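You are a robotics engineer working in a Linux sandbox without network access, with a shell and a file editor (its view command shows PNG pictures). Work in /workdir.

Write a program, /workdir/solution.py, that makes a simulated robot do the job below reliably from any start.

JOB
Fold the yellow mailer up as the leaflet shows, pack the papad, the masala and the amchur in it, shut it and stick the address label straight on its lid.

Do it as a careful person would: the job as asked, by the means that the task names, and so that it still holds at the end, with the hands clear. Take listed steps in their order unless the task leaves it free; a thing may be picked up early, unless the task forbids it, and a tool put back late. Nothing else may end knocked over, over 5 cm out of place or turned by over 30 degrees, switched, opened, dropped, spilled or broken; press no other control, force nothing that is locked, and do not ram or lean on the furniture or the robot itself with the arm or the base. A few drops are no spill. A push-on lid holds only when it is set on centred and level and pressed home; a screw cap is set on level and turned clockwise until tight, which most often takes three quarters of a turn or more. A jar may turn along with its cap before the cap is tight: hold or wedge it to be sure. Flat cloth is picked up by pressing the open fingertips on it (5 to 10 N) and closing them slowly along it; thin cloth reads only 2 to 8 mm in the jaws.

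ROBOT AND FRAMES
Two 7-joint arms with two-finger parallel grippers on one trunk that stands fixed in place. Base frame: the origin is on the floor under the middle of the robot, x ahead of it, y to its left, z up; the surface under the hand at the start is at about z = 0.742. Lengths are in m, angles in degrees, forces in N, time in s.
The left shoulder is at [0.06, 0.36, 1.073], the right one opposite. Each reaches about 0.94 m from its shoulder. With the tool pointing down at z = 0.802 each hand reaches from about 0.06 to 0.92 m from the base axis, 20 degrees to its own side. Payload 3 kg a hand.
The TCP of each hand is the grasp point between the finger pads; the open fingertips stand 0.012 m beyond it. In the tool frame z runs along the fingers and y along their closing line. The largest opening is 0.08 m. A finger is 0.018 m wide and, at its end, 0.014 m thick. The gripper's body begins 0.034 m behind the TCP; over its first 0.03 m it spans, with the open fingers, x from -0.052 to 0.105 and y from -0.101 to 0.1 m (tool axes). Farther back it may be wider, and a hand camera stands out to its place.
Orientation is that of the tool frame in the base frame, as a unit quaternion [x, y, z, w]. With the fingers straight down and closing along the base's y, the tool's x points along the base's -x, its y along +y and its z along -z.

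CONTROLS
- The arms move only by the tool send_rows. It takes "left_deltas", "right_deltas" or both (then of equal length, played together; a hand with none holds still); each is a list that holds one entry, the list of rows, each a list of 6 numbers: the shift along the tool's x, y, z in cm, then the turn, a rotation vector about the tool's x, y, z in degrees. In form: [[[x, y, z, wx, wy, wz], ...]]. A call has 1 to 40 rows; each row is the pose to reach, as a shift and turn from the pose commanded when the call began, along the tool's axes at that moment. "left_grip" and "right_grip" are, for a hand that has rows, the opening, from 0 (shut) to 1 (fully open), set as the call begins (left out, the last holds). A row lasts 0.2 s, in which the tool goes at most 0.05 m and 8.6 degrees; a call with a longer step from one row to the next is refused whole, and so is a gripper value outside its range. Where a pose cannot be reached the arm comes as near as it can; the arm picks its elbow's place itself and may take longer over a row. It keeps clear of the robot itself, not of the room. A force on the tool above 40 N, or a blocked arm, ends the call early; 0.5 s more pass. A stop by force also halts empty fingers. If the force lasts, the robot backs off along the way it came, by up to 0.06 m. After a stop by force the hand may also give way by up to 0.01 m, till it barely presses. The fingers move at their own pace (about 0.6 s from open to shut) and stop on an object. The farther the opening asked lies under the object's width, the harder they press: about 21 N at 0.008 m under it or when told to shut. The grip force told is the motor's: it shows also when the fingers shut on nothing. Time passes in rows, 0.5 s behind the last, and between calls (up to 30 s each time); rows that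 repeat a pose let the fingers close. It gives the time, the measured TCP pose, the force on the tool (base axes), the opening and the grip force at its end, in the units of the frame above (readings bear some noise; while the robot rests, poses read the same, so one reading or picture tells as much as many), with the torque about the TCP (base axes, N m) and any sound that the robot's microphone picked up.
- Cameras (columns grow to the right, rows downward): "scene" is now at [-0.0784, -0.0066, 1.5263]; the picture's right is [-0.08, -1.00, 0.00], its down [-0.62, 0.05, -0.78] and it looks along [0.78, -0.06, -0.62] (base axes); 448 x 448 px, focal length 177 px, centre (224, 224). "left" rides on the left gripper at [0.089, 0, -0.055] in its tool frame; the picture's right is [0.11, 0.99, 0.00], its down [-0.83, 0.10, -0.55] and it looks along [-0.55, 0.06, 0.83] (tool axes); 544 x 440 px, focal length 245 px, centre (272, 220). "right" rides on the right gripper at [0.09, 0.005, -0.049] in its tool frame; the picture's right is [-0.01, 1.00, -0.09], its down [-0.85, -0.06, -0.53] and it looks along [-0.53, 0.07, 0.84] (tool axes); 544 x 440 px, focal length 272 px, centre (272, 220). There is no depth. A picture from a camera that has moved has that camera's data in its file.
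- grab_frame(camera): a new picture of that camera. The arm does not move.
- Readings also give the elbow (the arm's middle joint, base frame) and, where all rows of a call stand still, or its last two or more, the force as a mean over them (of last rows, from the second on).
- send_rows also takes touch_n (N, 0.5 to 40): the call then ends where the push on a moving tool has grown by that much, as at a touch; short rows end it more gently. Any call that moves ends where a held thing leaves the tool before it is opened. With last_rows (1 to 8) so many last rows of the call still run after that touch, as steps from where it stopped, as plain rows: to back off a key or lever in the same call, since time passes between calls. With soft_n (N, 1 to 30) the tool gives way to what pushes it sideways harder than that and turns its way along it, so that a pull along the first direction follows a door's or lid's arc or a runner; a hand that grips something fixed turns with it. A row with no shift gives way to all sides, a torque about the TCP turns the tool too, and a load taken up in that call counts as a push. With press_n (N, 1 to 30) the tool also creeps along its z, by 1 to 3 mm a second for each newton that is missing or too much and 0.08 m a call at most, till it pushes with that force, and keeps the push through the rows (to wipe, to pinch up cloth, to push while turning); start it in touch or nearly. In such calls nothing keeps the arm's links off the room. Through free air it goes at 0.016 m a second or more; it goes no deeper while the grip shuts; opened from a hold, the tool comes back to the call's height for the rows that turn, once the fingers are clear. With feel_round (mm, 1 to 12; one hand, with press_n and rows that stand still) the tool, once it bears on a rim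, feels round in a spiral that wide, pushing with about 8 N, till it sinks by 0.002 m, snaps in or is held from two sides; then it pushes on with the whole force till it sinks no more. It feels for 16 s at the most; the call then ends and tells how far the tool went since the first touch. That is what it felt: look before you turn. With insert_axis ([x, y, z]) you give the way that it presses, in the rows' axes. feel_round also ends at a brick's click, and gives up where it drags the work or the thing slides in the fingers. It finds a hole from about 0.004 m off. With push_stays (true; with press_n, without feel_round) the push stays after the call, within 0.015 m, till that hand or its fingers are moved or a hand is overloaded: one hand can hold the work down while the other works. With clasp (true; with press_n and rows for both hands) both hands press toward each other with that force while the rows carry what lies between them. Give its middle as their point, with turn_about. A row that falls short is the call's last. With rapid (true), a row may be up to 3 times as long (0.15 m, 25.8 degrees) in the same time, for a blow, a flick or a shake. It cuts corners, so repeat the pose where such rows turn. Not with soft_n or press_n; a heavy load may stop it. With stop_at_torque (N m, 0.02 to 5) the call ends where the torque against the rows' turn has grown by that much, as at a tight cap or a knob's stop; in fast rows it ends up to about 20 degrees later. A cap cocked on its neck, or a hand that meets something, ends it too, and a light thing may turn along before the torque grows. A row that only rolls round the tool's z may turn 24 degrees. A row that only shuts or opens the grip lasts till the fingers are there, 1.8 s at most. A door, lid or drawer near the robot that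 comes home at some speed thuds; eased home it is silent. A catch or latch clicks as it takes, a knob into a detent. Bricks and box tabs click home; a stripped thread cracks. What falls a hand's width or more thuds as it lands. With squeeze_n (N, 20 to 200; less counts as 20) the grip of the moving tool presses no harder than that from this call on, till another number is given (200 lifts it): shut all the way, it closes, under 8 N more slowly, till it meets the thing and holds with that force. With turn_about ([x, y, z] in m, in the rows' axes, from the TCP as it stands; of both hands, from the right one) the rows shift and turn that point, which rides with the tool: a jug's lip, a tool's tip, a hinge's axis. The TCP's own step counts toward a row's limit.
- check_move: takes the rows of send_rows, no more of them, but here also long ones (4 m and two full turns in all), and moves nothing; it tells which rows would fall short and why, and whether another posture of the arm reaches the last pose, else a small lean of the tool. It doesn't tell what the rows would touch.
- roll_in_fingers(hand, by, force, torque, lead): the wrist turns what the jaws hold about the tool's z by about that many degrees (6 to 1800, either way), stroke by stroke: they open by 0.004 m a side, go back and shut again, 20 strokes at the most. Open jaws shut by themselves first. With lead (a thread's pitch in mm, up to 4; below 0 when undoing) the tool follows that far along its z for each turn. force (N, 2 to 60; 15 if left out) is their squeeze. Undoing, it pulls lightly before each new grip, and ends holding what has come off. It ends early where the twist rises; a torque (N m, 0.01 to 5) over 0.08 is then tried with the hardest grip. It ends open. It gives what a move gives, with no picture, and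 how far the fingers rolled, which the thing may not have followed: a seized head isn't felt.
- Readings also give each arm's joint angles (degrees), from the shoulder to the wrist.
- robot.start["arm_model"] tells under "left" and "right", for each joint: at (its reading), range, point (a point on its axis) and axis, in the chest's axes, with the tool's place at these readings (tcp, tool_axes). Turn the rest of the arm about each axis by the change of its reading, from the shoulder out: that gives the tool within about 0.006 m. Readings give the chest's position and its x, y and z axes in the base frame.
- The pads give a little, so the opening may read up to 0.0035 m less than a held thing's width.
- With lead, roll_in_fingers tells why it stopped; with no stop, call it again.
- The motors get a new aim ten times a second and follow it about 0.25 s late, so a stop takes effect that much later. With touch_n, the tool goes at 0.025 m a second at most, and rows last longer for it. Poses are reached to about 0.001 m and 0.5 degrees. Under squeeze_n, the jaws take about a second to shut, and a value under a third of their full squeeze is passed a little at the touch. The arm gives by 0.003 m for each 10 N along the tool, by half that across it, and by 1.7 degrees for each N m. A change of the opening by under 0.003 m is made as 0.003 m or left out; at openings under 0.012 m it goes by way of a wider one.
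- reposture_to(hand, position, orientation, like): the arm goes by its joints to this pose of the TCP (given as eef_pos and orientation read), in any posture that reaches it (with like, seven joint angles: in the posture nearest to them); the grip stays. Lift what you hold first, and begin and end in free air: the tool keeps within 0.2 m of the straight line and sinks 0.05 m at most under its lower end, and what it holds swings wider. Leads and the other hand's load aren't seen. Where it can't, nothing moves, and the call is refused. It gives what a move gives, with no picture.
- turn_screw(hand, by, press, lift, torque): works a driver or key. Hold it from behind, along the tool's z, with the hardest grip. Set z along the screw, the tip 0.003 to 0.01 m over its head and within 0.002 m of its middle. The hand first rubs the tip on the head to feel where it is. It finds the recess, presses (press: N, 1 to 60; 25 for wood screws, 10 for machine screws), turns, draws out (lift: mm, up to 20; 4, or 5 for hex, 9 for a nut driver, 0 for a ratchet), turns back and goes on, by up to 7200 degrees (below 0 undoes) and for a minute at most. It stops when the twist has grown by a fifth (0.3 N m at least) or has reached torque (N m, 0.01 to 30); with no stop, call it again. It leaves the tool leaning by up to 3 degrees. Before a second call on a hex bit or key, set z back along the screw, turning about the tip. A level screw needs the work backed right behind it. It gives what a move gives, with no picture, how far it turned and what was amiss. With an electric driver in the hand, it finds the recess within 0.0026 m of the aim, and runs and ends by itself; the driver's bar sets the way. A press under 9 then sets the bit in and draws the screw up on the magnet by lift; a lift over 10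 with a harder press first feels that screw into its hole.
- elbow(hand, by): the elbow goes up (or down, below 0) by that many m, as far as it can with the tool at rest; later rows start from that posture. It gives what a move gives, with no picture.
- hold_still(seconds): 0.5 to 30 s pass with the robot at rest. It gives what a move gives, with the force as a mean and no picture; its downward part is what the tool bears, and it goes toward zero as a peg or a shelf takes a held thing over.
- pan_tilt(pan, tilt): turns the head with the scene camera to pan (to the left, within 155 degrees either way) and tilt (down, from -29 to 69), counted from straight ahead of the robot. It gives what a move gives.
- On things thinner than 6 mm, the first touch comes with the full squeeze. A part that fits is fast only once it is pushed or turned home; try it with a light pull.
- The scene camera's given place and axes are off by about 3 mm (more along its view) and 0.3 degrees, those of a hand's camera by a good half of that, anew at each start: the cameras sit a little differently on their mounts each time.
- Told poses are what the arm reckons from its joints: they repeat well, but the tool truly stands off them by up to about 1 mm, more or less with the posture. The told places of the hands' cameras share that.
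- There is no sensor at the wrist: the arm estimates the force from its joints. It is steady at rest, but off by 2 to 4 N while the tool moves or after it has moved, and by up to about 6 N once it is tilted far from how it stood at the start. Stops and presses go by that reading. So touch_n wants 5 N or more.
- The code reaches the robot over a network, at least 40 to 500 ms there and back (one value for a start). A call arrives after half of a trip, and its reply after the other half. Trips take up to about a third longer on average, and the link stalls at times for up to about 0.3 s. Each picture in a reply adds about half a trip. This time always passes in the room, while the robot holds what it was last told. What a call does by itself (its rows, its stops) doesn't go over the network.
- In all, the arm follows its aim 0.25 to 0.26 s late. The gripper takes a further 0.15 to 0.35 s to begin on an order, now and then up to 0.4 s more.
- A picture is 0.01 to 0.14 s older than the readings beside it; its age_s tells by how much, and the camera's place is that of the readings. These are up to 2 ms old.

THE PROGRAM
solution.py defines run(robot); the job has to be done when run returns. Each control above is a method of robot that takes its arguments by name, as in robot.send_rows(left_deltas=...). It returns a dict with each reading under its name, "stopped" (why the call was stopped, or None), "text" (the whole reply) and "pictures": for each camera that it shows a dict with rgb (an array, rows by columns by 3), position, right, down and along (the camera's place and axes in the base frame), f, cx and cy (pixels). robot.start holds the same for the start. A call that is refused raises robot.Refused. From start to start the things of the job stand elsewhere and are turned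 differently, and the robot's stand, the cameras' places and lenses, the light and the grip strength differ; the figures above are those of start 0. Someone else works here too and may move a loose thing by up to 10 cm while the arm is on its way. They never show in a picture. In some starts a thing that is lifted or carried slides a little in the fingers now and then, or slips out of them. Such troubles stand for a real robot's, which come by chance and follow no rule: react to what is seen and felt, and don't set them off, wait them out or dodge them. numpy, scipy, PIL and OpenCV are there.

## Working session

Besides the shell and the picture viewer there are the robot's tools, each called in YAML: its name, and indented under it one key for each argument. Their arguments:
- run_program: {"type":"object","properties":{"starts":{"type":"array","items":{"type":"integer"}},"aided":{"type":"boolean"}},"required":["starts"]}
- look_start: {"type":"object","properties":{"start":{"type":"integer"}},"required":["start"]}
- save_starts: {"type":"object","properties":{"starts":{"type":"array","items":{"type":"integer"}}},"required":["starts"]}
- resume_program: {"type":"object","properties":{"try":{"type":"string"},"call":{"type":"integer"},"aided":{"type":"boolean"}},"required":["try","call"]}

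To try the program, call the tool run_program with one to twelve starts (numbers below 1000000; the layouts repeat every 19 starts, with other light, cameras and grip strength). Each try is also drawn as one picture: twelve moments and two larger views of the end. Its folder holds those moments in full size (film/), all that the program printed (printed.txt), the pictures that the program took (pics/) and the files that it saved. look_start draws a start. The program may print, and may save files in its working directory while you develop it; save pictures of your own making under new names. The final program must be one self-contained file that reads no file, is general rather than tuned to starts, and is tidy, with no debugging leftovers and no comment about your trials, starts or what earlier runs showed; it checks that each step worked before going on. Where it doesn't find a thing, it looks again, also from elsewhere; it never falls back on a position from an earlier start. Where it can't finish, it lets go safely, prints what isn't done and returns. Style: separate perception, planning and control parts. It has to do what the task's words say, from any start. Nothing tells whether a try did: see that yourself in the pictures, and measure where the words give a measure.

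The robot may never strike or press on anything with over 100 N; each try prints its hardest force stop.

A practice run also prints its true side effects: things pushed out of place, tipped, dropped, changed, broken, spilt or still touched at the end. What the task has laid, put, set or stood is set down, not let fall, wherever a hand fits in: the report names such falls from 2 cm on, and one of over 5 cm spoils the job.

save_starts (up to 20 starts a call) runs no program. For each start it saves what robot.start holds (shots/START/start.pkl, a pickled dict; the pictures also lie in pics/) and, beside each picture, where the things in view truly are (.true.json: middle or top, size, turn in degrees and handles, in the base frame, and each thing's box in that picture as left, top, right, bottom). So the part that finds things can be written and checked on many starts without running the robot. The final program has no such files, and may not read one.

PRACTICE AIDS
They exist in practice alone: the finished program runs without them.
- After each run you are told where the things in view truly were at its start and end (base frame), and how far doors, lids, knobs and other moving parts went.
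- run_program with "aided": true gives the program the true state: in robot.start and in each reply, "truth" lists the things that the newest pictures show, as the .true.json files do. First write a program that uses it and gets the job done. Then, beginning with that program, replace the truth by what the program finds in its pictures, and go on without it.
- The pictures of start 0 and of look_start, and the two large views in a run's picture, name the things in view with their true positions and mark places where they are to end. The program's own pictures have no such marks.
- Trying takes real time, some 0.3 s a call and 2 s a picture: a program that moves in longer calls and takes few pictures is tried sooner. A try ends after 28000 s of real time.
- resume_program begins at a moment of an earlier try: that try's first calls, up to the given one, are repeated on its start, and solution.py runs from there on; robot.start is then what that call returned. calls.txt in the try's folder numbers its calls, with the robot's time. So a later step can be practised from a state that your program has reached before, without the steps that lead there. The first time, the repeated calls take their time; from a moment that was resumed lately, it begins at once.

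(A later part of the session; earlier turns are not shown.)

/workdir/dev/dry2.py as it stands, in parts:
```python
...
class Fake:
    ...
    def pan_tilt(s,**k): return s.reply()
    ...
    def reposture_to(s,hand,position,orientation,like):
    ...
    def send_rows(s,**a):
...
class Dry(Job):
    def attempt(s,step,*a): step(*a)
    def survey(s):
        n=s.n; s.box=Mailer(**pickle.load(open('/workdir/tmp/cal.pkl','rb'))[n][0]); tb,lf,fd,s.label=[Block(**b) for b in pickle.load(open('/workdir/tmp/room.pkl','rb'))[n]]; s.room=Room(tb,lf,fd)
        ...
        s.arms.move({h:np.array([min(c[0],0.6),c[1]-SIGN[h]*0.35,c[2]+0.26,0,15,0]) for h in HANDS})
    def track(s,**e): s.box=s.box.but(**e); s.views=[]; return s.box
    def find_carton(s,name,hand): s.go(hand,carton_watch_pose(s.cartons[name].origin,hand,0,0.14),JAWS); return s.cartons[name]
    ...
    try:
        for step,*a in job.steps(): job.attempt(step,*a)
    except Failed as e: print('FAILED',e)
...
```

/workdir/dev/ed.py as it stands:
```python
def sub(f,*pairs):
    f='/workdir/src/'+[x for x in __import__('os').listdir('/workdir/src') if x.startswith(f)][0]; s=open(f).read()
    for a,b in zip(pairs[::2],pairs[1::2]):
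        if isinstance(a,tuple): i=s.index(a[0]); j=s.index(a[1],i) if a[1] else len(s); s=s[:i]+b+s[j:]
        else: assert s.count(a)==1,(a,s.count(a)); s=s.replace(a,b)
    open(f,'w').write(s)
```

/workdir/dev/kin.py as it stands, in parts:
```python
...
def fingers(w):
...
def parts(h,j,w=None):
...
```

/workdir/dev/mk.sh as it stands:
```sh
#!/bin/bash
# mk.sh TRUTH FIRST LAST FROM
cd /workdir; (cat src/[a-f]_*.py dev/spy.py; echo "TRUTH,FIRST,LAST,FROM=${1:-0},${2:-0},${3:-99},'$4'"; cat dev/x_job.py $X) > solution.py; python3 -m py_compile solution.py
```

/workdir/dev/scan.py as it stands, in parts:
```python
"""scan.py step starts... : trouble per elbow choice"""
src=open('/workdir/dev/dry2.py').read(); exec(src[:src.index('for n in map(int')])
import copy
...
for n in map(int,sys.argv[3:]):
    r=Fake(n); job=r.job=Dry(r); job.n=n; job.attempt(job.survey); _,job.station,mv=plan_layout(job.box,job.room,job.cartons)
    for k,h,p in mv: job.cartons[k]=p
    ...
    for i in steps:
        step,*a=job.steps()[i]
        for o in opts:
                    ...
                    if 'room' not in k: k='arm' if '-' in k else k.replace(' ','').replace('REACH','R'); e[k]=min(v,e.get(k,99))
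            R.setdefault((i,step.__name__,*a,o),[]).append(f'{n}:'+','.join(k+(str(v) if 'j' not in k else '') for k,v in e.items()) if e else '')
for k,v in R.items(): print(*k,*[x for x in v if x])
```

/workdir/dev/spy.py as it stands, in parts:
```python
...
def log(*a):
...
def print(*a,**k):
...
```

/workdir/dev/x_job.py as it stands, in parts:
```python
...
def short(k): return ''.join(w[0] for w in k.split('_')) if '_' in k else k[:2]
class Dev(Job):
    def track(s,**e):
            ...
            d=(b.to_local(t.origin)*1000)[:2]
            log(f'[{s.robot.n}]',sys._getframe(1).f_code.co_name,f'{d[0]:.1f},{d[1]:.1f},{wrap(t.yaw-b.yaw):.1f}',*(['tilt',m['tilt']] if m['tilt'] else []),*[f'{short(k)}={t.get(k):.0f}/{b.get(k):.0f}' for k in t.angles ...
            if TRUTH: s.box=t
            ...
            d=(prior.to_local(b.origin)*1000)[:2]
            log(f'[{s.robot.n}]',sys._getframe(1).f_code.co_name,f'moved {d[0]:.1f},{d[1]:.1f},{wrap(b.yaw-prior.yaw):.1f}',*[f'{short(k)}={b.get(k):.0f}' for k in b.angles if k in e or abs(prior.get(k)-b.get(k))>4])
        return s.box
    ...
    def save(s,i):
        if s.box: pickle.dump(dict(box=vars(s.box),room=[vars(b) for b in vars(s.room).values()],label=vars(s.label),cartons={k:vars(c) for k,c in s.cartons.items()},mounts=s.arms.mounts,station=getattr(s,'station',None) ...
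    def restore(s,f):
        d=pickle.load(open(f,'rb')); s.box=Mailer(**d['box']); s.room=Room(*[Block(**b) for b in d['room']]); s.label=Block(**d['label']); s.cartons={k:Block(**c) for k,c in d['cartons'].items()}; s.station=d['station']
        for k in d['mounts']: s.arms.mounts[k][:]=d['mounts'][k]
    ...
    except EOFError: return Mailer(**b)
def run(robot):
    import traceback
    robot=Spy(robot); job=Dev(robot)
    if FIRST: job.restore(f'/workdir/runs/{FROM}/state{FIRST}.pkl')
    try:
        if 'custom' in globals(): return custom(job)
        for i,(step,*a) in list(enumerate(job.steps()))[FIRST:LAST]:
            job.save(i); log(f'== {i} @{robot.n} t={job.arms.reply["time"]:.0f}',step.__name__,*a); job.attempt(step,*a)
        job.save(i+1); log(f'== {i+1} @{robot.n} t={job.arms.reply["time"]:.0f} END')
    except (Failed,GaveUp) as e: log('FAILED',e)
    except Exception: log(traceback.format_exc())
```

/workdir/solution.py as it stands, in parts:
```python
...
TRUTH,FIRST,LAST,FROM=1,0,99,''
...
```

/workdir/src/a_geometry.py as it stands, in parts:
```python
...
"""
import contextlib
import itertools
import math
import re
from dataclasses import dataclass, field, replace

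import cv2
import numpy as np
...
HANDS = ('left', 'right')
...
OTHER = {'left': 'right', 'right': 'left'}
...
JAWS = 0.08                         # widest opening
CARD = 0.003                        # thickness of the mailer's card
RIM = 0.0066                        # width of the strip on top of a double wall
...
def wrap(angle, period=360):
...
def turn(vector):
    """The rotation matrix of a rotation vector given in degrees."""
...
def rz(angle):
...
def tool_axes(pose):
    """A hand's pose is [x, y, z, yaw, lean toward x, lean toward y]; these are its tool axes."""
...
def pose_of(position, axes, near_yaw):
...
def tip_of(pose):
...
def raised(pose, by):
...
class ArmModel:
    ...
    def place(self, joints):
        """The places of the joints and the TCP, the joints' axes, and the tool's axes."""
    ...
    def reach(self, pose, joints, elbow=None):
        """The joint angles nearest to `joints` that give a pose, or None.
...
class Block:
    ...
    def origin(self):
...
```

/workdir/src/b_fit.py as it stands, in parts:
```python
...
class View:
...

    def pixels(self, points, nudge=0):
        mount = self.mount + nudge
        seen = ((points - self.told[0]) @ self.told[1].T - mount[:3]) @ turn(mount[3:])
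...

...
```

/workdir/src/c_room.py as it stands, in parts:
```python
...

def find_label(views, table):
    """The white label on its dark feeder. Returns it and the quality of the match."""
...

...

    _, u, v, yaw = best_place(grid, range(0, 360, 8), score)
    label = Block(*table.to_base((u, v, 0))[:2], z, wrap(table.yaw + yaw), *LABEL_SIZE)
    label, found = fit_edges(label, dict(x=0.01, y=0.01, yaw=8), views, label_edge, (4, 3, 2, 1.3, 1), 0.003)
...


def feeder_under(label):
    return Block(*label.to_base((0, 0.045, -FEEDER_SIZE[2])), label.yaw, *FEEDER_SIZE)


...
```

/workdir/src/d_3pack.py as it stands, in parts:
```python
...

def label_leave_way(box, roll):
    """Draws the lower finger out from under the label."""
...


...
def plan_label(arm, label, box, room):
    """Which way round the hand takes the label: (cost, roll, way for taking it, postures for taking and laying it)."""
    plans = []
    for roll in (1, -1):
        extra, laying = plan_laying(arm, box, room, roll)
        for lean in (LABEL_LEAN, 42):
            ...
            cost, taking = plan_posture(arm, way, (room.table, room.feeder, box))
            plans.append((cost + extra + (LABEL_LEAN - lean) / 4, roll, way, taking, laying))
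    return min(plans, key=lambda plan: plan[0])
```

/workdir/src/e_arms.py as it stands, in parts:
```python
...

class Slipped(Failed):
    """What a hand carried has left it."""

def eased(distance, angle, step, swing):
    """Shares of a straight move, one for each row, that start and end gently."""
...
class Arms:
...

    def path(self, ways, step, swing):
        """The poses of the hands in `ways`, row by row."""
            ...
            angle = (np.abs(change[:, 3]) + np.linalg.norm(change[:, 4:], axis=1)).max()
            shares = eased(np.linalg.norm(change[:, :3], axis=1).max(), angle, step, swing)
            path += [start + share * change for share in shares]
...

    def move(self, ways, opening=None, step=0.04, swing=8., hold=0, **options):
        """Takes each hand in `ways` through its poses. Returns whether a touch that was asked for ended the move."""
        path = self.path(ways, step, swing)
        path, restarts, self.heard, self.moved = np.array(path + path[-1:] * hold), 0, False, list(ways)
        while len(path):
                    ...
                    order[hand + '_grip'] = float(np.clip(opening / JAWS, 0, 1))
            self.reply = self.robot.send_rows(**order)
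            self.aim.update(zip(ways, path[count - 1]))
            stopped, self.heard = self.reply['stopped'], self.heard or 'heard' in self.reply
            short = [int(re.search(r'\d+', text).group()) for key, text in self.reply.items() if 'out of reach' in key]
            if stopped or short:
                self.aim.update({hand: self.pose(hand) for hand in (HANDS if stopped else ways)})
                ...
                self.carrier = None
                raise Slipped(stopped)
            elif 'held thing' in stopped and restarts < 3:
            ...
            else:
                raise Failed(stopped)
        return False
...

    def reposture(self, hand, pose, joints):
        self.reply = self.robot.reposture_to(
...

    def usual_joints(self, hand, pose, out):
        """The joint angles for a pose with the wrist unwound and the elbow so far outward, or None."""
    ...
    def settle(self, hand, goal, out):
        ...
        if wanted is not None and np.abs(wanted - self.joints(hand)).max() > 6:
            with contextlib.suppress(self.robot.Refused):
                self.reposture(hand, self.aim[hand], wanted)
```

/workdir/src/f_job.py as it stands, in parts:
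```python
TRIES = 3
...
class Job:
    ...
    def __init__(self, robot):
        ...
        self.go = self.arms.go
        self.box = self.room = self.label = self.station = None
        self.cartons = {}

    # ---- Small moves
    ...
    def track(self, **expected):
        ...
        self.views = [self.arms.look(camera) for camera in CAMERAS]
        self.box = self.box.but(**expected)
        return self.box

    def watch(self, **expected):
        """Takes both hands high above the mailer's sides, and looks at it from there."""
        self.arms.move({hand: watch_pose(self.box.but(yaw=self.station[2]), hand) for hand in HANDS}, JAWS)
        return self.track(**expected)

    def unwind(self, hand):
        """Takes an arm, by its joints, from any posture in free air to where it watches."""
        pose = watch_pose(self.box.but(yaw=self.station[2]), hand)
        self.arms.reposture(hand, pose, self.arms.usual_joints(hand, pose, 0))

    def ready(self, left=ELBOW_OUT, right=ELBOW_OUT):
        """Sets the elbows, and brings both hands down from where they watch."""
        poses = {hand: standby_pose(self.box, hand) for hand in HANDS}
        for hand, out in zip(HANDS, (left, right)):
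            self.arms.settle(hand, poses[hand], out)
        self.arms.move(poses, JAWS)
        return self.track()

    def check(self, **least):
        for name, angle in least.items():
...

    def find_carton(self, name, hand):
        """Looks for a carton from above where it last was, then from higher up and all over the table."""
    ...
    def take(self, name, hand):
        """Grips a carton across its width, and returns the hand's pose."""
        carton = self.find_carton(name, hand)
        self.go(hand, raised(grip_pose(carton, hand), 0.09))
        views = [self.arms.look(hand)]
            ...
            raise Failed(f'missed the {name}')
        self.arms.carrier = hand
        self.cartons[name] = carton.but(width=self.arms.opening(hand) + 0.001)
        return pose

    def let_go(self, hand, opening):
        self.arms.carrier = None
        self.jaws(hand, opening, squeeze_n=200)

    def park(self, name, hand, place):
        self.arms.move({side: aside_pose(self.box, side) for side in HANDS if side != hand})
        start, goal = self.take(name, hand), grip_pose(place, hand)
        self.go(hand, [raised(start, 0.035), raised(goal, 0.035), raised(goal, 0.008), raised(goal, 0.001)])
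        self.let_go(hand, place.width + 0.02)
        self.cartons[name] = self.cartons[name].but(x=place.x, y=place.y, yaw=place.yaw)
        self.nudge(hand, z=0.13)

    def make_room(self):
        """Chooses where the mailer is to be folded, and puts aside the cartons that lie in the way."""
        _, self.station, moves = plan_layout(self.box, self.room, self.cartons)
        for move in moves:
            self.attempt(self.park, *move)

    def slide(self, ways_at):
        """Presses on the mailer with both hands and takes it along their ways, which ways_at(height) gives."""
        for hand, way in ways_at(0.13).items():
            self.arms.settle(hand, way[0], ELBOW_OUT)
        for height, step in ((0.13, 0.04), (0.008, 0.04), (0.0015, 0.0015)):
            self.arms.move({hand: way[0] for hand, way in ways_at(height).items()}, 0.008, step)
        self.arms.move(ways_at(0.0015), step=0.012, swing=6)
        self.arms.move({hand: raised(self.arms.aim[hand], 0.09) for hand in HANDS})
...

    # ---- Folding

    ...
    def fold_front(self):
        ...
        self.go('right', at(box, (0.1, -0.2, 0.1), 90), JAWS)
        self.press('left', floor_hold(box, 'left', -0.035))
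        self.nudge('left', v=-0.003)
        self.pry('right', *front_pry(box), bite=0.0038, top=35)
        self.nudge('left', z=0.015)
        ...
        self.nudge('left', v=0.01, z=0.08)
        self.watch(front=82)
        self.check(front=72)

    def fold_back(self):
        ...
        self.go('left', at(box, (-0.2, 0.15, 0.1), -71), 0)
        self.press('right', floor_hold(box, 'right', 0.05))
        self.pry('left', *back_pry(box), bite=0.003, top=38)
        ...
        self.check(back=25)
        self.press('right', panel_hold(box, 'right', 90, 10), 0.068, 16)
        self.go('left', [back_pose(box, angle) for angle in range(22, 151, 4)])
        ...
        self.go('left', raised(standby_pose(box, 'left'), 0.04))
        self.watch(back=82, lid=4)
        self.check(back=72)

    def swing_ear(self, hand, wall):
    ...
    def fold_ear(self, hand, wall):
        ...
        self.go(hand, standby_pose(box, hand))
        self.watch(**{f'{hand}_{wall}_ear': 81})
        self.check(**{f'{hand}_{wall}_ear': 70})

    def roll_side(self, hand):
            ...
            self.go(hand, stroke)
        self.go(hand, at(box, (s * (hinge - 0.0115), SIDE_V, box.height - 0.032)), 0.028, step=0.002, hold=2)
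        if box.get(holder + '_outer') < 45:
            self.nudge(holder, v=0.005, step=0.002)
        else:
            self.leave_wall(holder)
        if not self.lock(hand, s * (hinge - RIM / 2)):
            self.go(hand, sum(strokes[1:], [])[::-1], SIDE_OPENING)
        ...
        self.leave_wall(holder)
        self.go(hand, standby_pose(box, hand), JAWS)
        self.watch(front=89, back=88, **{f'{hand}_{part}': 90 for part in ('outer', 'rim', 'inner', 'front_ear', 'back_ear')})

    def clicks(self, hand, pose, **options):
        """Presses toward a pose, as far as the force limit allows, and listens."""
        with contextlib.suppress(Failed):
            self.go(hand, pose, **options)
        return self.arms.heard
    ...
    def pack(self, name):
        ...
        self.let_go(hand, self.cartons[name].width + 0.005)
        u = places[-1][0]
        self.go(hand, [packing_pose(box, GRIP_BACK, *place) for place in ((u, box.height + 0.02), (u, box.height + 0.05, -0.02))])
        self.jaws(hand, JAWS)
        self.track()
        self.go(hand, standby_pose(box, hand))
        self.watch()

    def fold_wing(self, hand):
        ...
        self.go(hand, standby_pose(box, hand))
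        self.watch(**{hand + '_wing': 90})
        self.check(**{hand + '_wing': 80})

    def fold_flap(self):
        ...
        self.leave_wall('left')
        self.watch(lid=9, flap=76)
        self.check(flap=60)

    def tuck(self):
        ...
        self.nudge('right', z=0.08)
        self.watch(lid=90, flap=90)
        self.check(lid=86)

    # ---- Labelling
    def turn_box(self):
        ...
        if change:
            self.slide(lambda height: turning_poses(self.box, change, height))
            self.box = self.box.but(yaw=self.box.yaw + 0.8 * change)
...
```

```bash
cd /workdir && python3 - <<'P'
exec(open('dev/ed.py').read())
sub('a_','import contextlib\n','import contextlib\nimport copy\n','from dataclasses import dataclass, field, replace\n','from dataclasses import dataclass, field, replace\nfrom functools import partial\n')
sub('b_','''    def pixels(self, points, nudge=0):
        mount''','''    def within(self, origin, axes):
        """The same view for points that are given in another frame."""
        view = copy.copy(self)
        view.told = (self.told[0] - origin) @ axes, self.told[1] @ axes
        view.robot = np.c_[(self.robot[:, :3] - origin) @ axes, self.robot[:, 3]]
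        return view

    def pixels(self, points, nudge=0):
        mount''')
sub('c_','''def find_label(views, table):''','''def fit_label(views, label, reaches=(4, 3, 2, 1.3, 1)):
    label, found = fit_edges(label, dict(x=0.008, y=0.008, yaw=8), views, label_edge, reaches, 0.003)
    return label, quality(found)


def find_held_label(view, ahead):
    """The label in the fingers, in a frame whose origin is at the fingertips and whose v axis runs along them."""
    guesses = [Block(*rz(yaw) @ (0, ahead, 0), yaw, *LABEL_SIZE) for yaw in range(-24, 25, 8)]
    return max((fit_label([view], guess) for guess in guesses), key=lambda fit: fit[1])


def find_label(views, table):''',
('''    label = Block(*table.to_base((u, v, 0))[:2]''','''

def feeder_under'''),'''    return fit_label(views, Block(*table.to_base((u, v, 0))[:2], z, wrap(table.yaw + yaw), *LABEL_SIZE))
''')
sub('d_3','''def label_leave_way''','''def label_frame(box, pose):
    """The origin and the axes of the plane in which the fingers hold the label over the box."""
    across, ahead = rz(box.yaw)[:, 0], tool_axes(pose)[:, 2]
    return tip_of(pose), np.c_[across, ahead, np.cross(across, ahead)]


def label_correction(box, pose, held):
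    """What to add to the hand's poses when the label has turned in the fingers."""
    tip, axes = label_frame(box, pose)
    back = turn(-held.yaw * axes[:, 2])
    middle = tip + axes @ (held.x, held.y, 0)
    return pose_of(tip + LABEL_GRIP * axes[:, 1] + back @ (pose[:3] - middle), back @ tool_axes(pose), pose[3]) - pose


def label_place(box):
    return Block(*box.to_base((LABEL_U * box.length, 0, box.height + 0.001)), box.yaw, *LABEL_SIZE)


def label_leave_way''')
sub('e_',('    def reposture','    def usual_joints'),
'''    def reposture(self, hand, pose, joints, splits=2):
        """Takes an arm by its joints to a pose and posture; where the robot finds no way, in several parts."""
        if joints is None:
            raise Failed('an arm does not reach')
        try:
            self.reply = self.robot.reposture_to(hand=hand, position=pose[:3].tolist(), like=joints.tolist(),
                                                 orientation=Rotation.from_matrix(tool_axes(pose)).as_quat().tolist())
            self.aim[hand] = pose.copy()
        except self.robot.Refused as refusal:
            if not splits:
                raise Failed(refusal) from None
            model, mean = self.models[hand], (self.joints(hand) + joints) / 2
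            half = pose_of(raised((self.aim[hand] + pose) / 2, 0.04)[:3], model.place(mean)[2], pose[3])
            self.reposture(hand, half, model.reach(half, mean), splits - 1)
            self.reposture(hand, pose, joints, splits - 1)

''',
'''            with contextlib.suppress(self.robot.Refused):
                self.reposture(hand, self.aim[hand], wanted)''','''            with contextlib.suppress(Failed):
                self.reposture(hand, self.aim[hand], wanted, 0)''',
'''            self.reply = self.robot.send_rows(**order)
''','''            try:
                self.reply = self.robot.send_rows(**order)
            except self.robot.Refused as refusal:
                raise Failed(refusal) from None
''',
('class Slipped','def eased'),'',
'raise Slipped(stopped)','raise Failed(stopped)')
sub('f_',
('''        self.box = self.box.but(**expected)
        return self.box''','''    def watch'''),'''        box, fit = follow_mailer(self.box.but(**expected), self.views, expected)
        if fit < 0.42:
            raise Failed('the mailer is not where it was')
        self.box = box
        return box

''',
('    def watch','    def ready'),'''    def watch(self, **expected):
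        """Takes both hands high above the mailer's sides, and looks at it from there, or else from higher up."""
        poses = {hand: self.watch_pose(hand) for hand in HANDS}
        self.arms.move(poses, JAWS)
        with contextlib.suppress(Failed):
            return self.track(**expected)
        self.arms.move({hand: raised(pose, 0.1) for hand, pose in poses.items()})
        self.box = search_place(self.box.but(**expected), [self.arms.look(hand) for hand in HANDS], 0.28, 60)
        return self.track(**expected)

    def watch_pose(self, hand):
        return watch_pose(self.box.but(yaw=self.station[2]), hand)

    def unwind(self, hand):
        """Takes an arm, by its joints, from any posture in free air to where it watches."""
        self.arms.reposture(hand, self.watch_pose(hand), self.arms.usual_joints(hand, self.watch_pose(hand), 0))

''',
('    def check','    def find_carton'),'''    def folded(self, slack=10, **hinges):
        """Whether hinges are seen to rest near these angles."""
        box = self.watch(**hinges)
        return all(box.get(name) > angle - slack for name, angle in hinges.items())

    def rolled(self, hand):
        """Whether a side wall is seen to stay up."""
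        before = self.box
        self.box = before.but(front=89, back=88, **{f'{hand}_{part}': 90 for part in ('rim', 'inner', 'front_ear', 'back_ear')})
        if self.folded(**{hand + '_outer': 90}):
            return True
        self.box = replace(self.box, angles=before.angles)
        self.track(**{f'{hand}_{part}': 0 for part in ('outer', 'rim', 'inner')})
        return False

    def packed(self, name):
        """Whether a carton is seen in the box, or else was let go in it and is not seen beside it."""
        box = self.watch()
        finds = [find_cartons([view], self.room.table, (), box.origin, 0.12, CARD) for view in self.views[:2]]
        seen = [found[name] for found in finds if name in found] or [self.cartons[name]]
        return any(box.gap(carton.origin) < -0.02 for carton in seen)

    def labelled(self):
        """Whether the label is seen straight on the lid."""
        box = self.watch()
        label, fit = fit_label(self.views[:2], label_place(box))
        return fit > 0.4 and abs(wrap(label.yaw - box.yaw)) < 6

''',
"self.attempt(self.park, *move)","self.attempt(f'put the {move[0]} aside', partial(self.park, *move))",
('''        self.arms.move(ways_at(0.0015), step=0.012''','''    # ---- Folding'''),
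'''        ways = ways_at(0.0015)
        with contextlib.suppress(Failed):
            self.arms.move({hand: way[1:] for hand, way in ways.items()}, step=0.02, swing=6, eased=False)
        reached = sum(np.linalg.norm((way - self.arms.aim[hand])[:, :2], axis=1) for hand, way in ways.items()).argmin()
        self.arms.move({hand: raised(self.arms.aim[hand], 0.09) for hand in HANDS})
        return reached

    def drag(self):
        """Slides the blank to its station with both hands."""
        for _ in range(7):
            box, station = self.watch(), self.station
            if np.linalg.norm(box.origin[:2] - station[:2]) < 0.01 and abs(wrap(box.yaw - station[2])) < 3.5:
                return
            way = np.vstack([(box.x, box.y, box.yaw), plan_drag(box, station, self.room, self.cartons)])
            way = way[np.abs(way[:, 2] - box.yaw) < 70][:41]
            x, y, yaw = way[self.slide(partial(drag_poses, box, way))]
            self.box = box.but(x=x, y=y, yaw=wrap(box.yaw + 0.85 * (yaw - box.yaw)))
            self.robot.pan_tilt(pan=math.degrees(math.atan2(y, x)), tilt=50)
        raise Failed('the mailer does not slide into place')

''',
'''along their ways, which ways_at(height) gives."""''','''along their ways, which ways_at(height) gives.

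        Returns the index of the poses that they reached.
        """''',
('''        self.press('left', floor_hold(box, 'left', -0.035))''','''        self.nudge('left', v=-0.003)
        self.go('right', nudged'''),
'''        if box.get('front') < 8:
            self.press('left', floor_hold(box, 'left', -0.035))
            self.nudge('left', v=-0.003)
            self.pry('right', *front_pry(box), bite=0.0038, top=35)
            self.nudge('left', z=0.015)
            box = self.track(front=12)
            if box.get('front') < 3:
                raise Failed('the front wall did not lift')
        self.press('left', floor_hold(box, 'left', 0.012 - box.length / 2), over=0.01 if box.get('front') < 20 else 0.08)
''',
'''        self.watch(front=82)
        self.check(front=72)
''','',
('''        self.press('right', floor_hold(box, 'right', 0.05))''','''        self.press('right', panel_hold(box, 'right', 90'''),
'''        if box.get('back') < 25:
            self.press('right', floor_hold(box, 'right', 0.05))
            if box.get('back') < 4:
                self.pry('left', *back_pry(box), bite=0.003, top=38)
            self.go('left', [nudged(box, back_pose(box, 2), v=0.008)] + [back_pose(box, angle) for angle in range(2, 87, 4)])
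            self.go('left', [back_pose(box, angle) for angle in range(82, 17, -8)])
            self.go('right', [raised(self.arms.aim['right'], 0.02), at(box, (0.19, -0.005, 0.03)), at(box, (0.19, 0, 0.08), 90)])
            box = self.track(back=38)
            if box.get('back') < 25:
                raise Failed('the back wall did not rise')
''',
'''        self.watch(back=82, lid=4)
        self.check(back=72)
''','',
'''        self.watch(**{f'{hand}_{wall}_ear': 81})
        self.check(**{f'{hand}_{wall}_ear': 70})
''','',
'''0.028, step=0.002, hold=2)
''','''0.028, step=0.002, hold=2)
        clicked = self.arms.heard
''',
'''        if not self.lock(hand, s * (hinge - RIM / 2)):''','''        if not (clicked or self.lock(hand, s * (hinge - RIM / 2))):''',
('''        self.watch(front=89''','''
    def clicks'''),'',
'''        u = places[-1][0]
''','''        u = places[-1][0]
        self.cartons[name] = self.cartons[name].but(**dict(zip('xy', box.to_base((u, 0, 0)))))
''',
'''        self.jaws(hand, JAWS)
        self.track()
        self.go(hand, standby_pose(box, hand))
        self.watch()
''','''        self.go(hand, standby_pose(box, hand), JAWS)
''',
'''        self.watch(**{hand + '_wing': 90})
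        self.check(**{hand + '_wing': 80})
''','',
'''        self.watch(lid=9, flap=76)
        self.check(flap=60)
''','',
'''        self.watch(lid=90, flap=90)
        self.check(lid=86)
''','''        self.box = box.but(flap=90)
''',
('''            self.slide(lambda height: turning''',None),
'''            self.slide(partial(turning_poses, self.box, change))
            self.box = self.box.but(yaw=self.box.yaw + 0.8 * change)
            self.watch()

    def take_label(self):
        """Peels the label off its feeder by the end that stands out."""
        box, arms, views = self.ready(), self.arms, []
        for twist in (-35, 35):
            self.go('right', carton_watch_pose(self.label.origin, 'right', twist, 0.12))
            views.append(arms.look('right'))
        label, fit = fit_label(views, self.label, (8, 5, 3, 2, 1.3, 1))
        if fit < 0.6:
            self.label = max(find_label(views, self.room.table), (self.label, 0.6), key=lambda found: found[1])[0]
            raise Failed('the label is not where it was')
        cost, self.roll, (high, before, grip, lifted), taking = plan_label(arms.models['right'], label, box, self.room)
        if math.isinf(cost):
            raise Failed('the label is out of reach')
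        self.nudge('right', z=0.06)
        upright = arms.aim['right'], arms.joints('right')
        arms.reposture('right', high, taking)
        self.go('right', [before, grip], 0.028)
        with contextlib.suppress(Failed):       # the jolt as the label comes away may count as an overload
            self.go('right', [raised(grip, z) for z in (0, 0.002, 0.006)], 0, hold=2)
        self.go('right', lifted, 0, step=0.015)
        arms.carrier = 'right'
        arms.reposture('right', *upright)
        if fit_label([arms.look('right')], label)[1] > 0.7:
            arms.carrier = None
            raise Failed('the label stayed on its feeder')
        self.go('right', self.watch_pose('right'))

    def lay_label(self):
        """Lays the label's far end on the lid, and holds it there with the left hand while the right lets go."""
        box, arms = self.box, self.arms
        high, low, *way = label_lay_way(box, self.roll)
        arms.reposture('right', high, plan_laying(arms.models['right'], box, self.room, self.roll)[1])
        self.go('left', [at(box, (-0.2, 0, 0.14), -110), nudged(box, dab_pose(box, 0.05, 0.05, 18), u=-0.1)], 0)
        self.go('right', low)
        if np.linalg.norm(self.track().origin - box.origin) > 0.006:
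            raise Failed('the mailer has moved')
        held, fit = find_held_label(self.views[0].within(*label_frame(box, low)), LABEL_GRIP)
        correction = label_correction(box, low, held) * (fit > 0.6 and abs(held.yaw) > 4)
        self.go('right', way + correction)
        self.go('left', [dab_pose(box, 0.03, 0.03, 20), dab_pose(box, 0.022, 0.008, 20)])
        self.go('left', dab_pose(box, 0.022, 0, 20), step=0.002)
        arms.carrier = None
        for pose, step, hold in zip(label_leave_way(box, self.roll), (0.003, 0.0015, 0.003, 0.03), (3, 0, 0, 0)):
            with contextlib.suppress(Failed):
                self.go('right', pose + correction, 0.006, step=step, hold=hold)

    def press_label(self):
        box = self.box
        self.unwind('right')
        for v in np.linspace(0.028, -0.028, 5):
            self.go('left', [raised(self.arms.aim['left'], 0.012), dab_pose(box, v, 0.012), dab_pose(box, v, 0.003)], 0.012)
            self.go('left', dab_pose(box, v, -0.003), step=0.002)
        self.go('left', [dab_pose(box, 0, 0.05), at(box, (-0.2, 0, 0.14), -140)])

    # ---- The whole job

    def withdraw(self):
        """Lifts the hands off the work, first the one that moved last while the other still holds it down."""
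        level = (self.box or USUAL_BLANK).z + 0.27
        for hands, most in ((self.arms.moved, 0.07), (HANDS, 0.12)):
            poses = {hand: self.arms.aim[hand] for hand in hands}
            with contextlib.suppress(Failed):
                self.arms.move({hand: raised(pose, np.clip(level - pose[2], 0, most)) for hand, pose in poses.items()}, step=0.015)
        for hand in HANDS * (self.station is not None):
            try:
                self.go(hand, self.watch_pose(hand), JAWS)
            except Failed:
                with contextlib.suppress(Failed):
                    self.unwind(hand)

    def attempt(self, title, step, worked=None):
        """Does a step till `worked` says that it has. Steps without such a check fail by themselves."""
        for _ in range(TRIES):
            try:
                step()
                if worked is None:
                    return
            except Failed as error:
                print(f'While trying to {title}: {error}')
                self.withdraw()
            with contextlib.suppress(Failed):
                if worked is not None and worked():
                    return
        raise GaveUp(title)

    def steps(self):
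        """The steps in the leaflet's order: what each does, the action, and its check."""
        yield 'find the things', self.survey
        yield 'make room', self.make_room
        yield 'slide the mailer into reach', self.drag
        yield 'fold up the front wall', self.fold_front, partial(self.folded, front=82)
        yield 'fold up the back wall', self.fold_back, partial(self.folded, back=82, lid=4)
        for hand, wall in itertools.product(HANDS[::-1], ('back', 'front')):
            yield (f'fold in the {hand} {wall} ear', partial(self.fold_ear, hand, wall),
                   partial(self.folded, 14, **{f'{hand}_{wall}_ear': 81}))
        for hand in HANDS:
            yield f'roll the {hand} wall over', partial(self.roll_side, hand), partial(self.rolled, hand)
        for name in CARTONS:
            yield f'pack the {name}', partial(self.pack, name), partial(self.packed, name)
        for hand in HANDS[::-1]:
            yield f'fold in the {hand} wing', partial(self.fold_wing, hand), partial(self.folded, **{hand + '_wing': 91})
        yield 'fold the flap', self.fold_flap, partial(self.folded, 16, flap=76, lid=9)
        yield 'shut the lid', self.tuck, partial(self.folded, 5, lid=90)
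        yield 'turn the box for labelling', self.turn_box
        yield 'take the label', self.take_label, lambda: self.arms.carrier
        yield 'lay the label on the lid', self.lay_label
        yield 'press the label on straight', self.press_label, self.labelled
''',
'''        self.box = self.room = self.label = self.station = None
        self.cartons = {}
''','''        self.box = self.room = self.label = None
        self.station = None         # where the mailer is folded: x, y, yaw
        self.roll = None            # which way round the hand holds the label
        self.cartons, self.views = {}, []
''')
sub('d_3',"extra, laying = plan_laying(arm, box, room, roll)","extra, _ = plan_laying(arm, box, room, roll)","roll, way, taking, laying))","roll, way, taking))","(cost, roll, way for taking it, postures for taking and laying it)","(cost, roll, way for taking it, posture at the start of that way)")
sub('e_','def eased(','def gentle_shares(','shares = eased(np.linalg.norm(change[:, :3], axis=1).max(), angle, step, swing)','shares = gentle_shares(np.linalg.norm(change[:, :3], axis=1).max(), angle, step, swing) if eased else [1.]',
'def path(self, ways, step, swing):','def path(self, ways, step, swing, eased=True):','hold=0, **options):','hold=0, eased=True, **options):','path = self.path(ways, step, swing)\n','path = self.path(ways, step, swing, eased)\n')
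P
grep -n "def pack" -A22 src/f_job.py | sed -n 9,40p
```

```text
170-        """Whether the label is seen straight on the lid."""
171-        box = self.watch()
172-        label, fit = fit_label(self.views[:2], label_place(box))
173-        return fit > 0.4 and abs(wrap(label.yaw - box.yaw)) < 6
174-
175-    def find_carton(self, name, hand):
176-        """Looks for a carton from above where it last was, then from higher up and all over the table."""
177-        last, room = self.cartons[name], self.room
178-        for twist, height, middle in ((0, 0.14, last.origin), (-30, 0.25, last.origin), (0, 0.36, None)):
179-            self.go(hand, carton_watch_pose(last.origin, hand, twist, height), JAWS)
180-            found = find_cartons([self.arms.look(hand)], room.table, (room.leaflet, room.feeder), middle)
181-            if name in found:
182-                self.cartons.update(found)
183-                return found[name]
184-        raise Failed(f'the {name} is not to be seen')
--
395:    def pack(self, name):
396-        hand, index = packing_hand(self.box, self.cartons[name]), list(CARTONS).index(name)
397-        s, box = SIGN[hand], self.ready()
398-        self.go(OTHER[hand], nudged(box, standby_pose(box, OTHER[hand]), u=-s * 0.06))
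399-        self.go(hand, [raised(pose, 0.08) for pose in way_round(box, self.room, hand, grip_pose(self.cartons[name], hand))[:0:-1]])
400-        way = way_round(box, self.room, hand, self.take(name, hand))
401-        self.go(hand, way + [packing_pose(box, GRIP_BACK, s * 0.18, box.height + 0.035, -0.05)])
402-        box = self.track()
403-        places = plan_packing(box, [self.cartons[key].width for key in CARTONS], index)
404-        u = places[0][0]
405-        self.go(hand, [packing_pose(box, GRIP_BACK, *place)
406-                       for place in ((u, box.height + 0.035, -0.02), (u, box.height + 0.012), places[0])])
407-        if places[1:]:
408-            self.go(hand, [packing_pose(box, GRIP_BACK, *place) for place in places[1:]], step=0.008)
409-        self.let_go(hand, self.cartons[name].width + 0.005)
410-        u = places[-1][0]
```

```bash
cd /workdir && python3 - <<'P'
exec(open('dev/ed.py').read())
sub('f_','''        carton = self.find_carton(name, hand)
        self.go(hand, raised(grip_pose(carton, hand), 0.09))''','''        self.put_back()
        carton = self.find_carton(name, hand)
        self.go(hand, raised(grip_pose(carton, hand), 0.09))''',
'''        self.arms.carrier = hand
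        self.cartons[name]''','''        self.arms.carrier, self.carried = hand, name
        self.cartons[name]''',
('    def let_go','    def make_room'),'''    def let_go(self, hand, opening):
        self.arms.carrier = self.carried = None
        self.jaws(hand, opening, squeeze_n=200)

    def set_down(self, place):
        hand, name = self.arms.carrier, self.carried
        self.go(hand, [raised(grip_pose(place, hand), z) for z in (0.035, 0.008, 0.001)])
        self.let_go(hand, place.width + 0.02)
        self.cartons[name] = self.cartons[name].but(x=place.x, y=place.y, yaw=place.yaw)
        self.nudge(hand, z=0.13)

    def put_back(self):
        """If a carton is still in the hand after a failure, sets it down where it was taken."""
        if self.arms.carrier and self.carried:
            self.set_down(self.cartons[self.carried])

    def park(self, name, hand, place):
        self.go(OTHER[hand], aside_pose(self.box, OTHER[hand]))
        self.go(hand, raised(self.take(name, hand), 0.035))
        self.set_down(place)

''',
'''        self.roll = None  ''','''        self.carried = None         # the carton that was last taken and not let go
        self.roll = None  ''')
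open('src/g_run.py','w').write('''

def run(robot):
    job = Job(robot)
    steps = list(job.steps())
    try:
        while steps:
            job.attempt(*steps[0])
            del steps[0]
        print('The mailer is folded, packed, shut and labelled.')
    except GaveUp:
        with contextlib.suppress(Failed):
            job.put_back()
        job.withdraw()
        print('Not done:', '; '.join(title for title, *_ in steps))
''')
s=open('dev/x_job.py').read()
s=s.replace("for i,(step,*a) in list(enumerate(job.steps()))[FIRST:LAST]:","for i,a in list(enumerate(job.steps()))[FIRST:LAST]:").replace("step.__name__,*a); job.attempt(step,*a)","getattr(a[1],'func',a[1]).__name__); job.attempt(*a)")
s=s.replace("station=getattr(s,'station',None))","station=s.station,roll=s.roll,carrier=s.arms.carrier)").replace("s.station=d['station']","s.station=d['station']; s.roll=d.get('roll'); s.arms.carrier=d.get('carrier')")
s=s.replace("class Dev(Job):","""_fm=follow_mailer
def follow_mailer(*a):
    global Q
    b,Q=_fm(*a); return b,Q
_fh=find_held_label
def find_held_label(*a):
    b,q=_fh(*a); log(f'  held label {b.x*1000:.1f} {b.y*1000:.1f} {b.yaw:.1f} q{q:.2f}'); return b,q
class Dev(Job):
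    def labelled(s):
        r=super().labelled(); l,q=fit_label(s.views[:2],label_place(s.box)); log('  label',(s.box.to_local(l.origin)*1000).round(1),f'{wrap(l.yaw-s.box.yaw):.1f} q{q:.2f}',r); return r""")
s=s.replace("{wrap(t.yaw-b.yaw):.1f}',","{wrap(t.yaw-b.yaw):.1f} q{Q:.2f}',").replace("{wrap(b.yaw-prior.yaw):.1f}',","{wrap(b.yaw-prior.yaw):.1f} q{Q:.2f}',")
open('dev/x_job.py','w').write(s)
s=open('dev/dry2.py').read()
s=s.replace("    def attempt(s,step,*a): step(*a)\n","    def attempt(s,title,step,worked=None):\n        step()\n        if worked: worked()\n    def packed(s,name): s.watch()\n").replace("for step,*a in job.steps(): job.attempt(step,*a)","for a in job.steps(): job.attempt(*a)")
open('dev/dry2.py','w').write(s)
s=open('dev/scan.py').read()
s=s.replace("job.attempt(job.","job.attempt('',job.").replace("step,*a=job.steps()[i]","a=list(job.steps())[i]").replace("job.attempt(step,*a)","job.attempt(*a[:2])").replace("(i,step.__name__,*a,o)","(i,a[0],o)")
open('dev/scan.py','w').write(s)
P
cat dev/dry_stubs.py; cat >> dev/dry_stubs.py <<'P'
def fit_label(views,label,*a): return label,(len(views)>1)*1
def find_held_label(view,ahead): return Block(0,ahead,0,0,1,1,1),1
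P
sed -i "s/s.views=\[\]; return s.box/s.views=[s.arms.look('left')]; return s.box/" dev/dry2.py
rm -f tmp/plan*.pkl; export OMP_NUM_THREADS=1; (python3 dev/dry2.py 0 1 2 3 4 5 6 7 8 > tmp/o1 2>&1 & python3 dev/dry2.py 9 10 11 12 13 14 15 16 17 18 > tmp/o2 2>&1; wait); cat tmp/o1 tmp/o2
```

```text
def fit_carton(v,c): return c,1
def fit_edges(m,*a,**k): return m,{'a':[1]*99}
0 [0.59, -0.01, -75.0] 
1 [0.51, -0.03, -85.0] 
2 [0.49, -0.05, -85.0] 
3 [0.51, 0.05, -85.0] ear: l j6 0@4, l REACH -12@4 | pack: l j3 2@13
4 [0.52, 0.02, -65.0] back: l room -14@6 | ear: r room -21@3, l j6 1@4 | roll_side: r room -24@6
5 [0.53, -0.0, -75.0] 
6 [0.46, -0.06, -80.0] front: r j4 3@2 | ear: l j6 1@4 | pack: l j7 0@5, l REACH -132@5
7 [0.53, -0.09, -65.0] park: l room -27@2 | ear: arm 12@11 | pack: l j7 2@6
8 [0.51, 0.1, -90.0] ear: l j5 0@4
9 [0.53, -0.04, -65.0] park: r room 1@3 | ear: l j6 0@4 | pack: r room -25@6
10 [0.49, -0.06, -75.0] ear: l j6 1@4
11 [0.57, -0.14, -70.0] 
12 [0.47, -0.03, -85.0] ear: l j6 2@4
13 [0.68, 0.11, -75.0] wing: r REACH -3@6 | flap: r REACH -18@4
14 [0.52, -0.04, -80.0] 
15 [0.45, -0.06, -70.0] front: r j4 2@2 | ear: l j3 0@14, l REACH -136@4, l j7 0@4 | pack: l j7 1@6, l REACH -6@6 | wing: l j7 0@3 | flap: l j7 2@1
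16 [0.58, 0.07, -80.0] ear: arm 12@11
17 [0.47, -0.07, -65.0] ear: l j7 0@17, l REACH -280@4 | pack: l j7 0@6, l REACH -12@6, r room -96@6 | take_label: r j4 2@16, r room 5@18
18 [0.56, -0.01, -75.0] 
```

```bash
cd /workdir && dev/mk.sh 0 0 99
```

```text
(no output)
```

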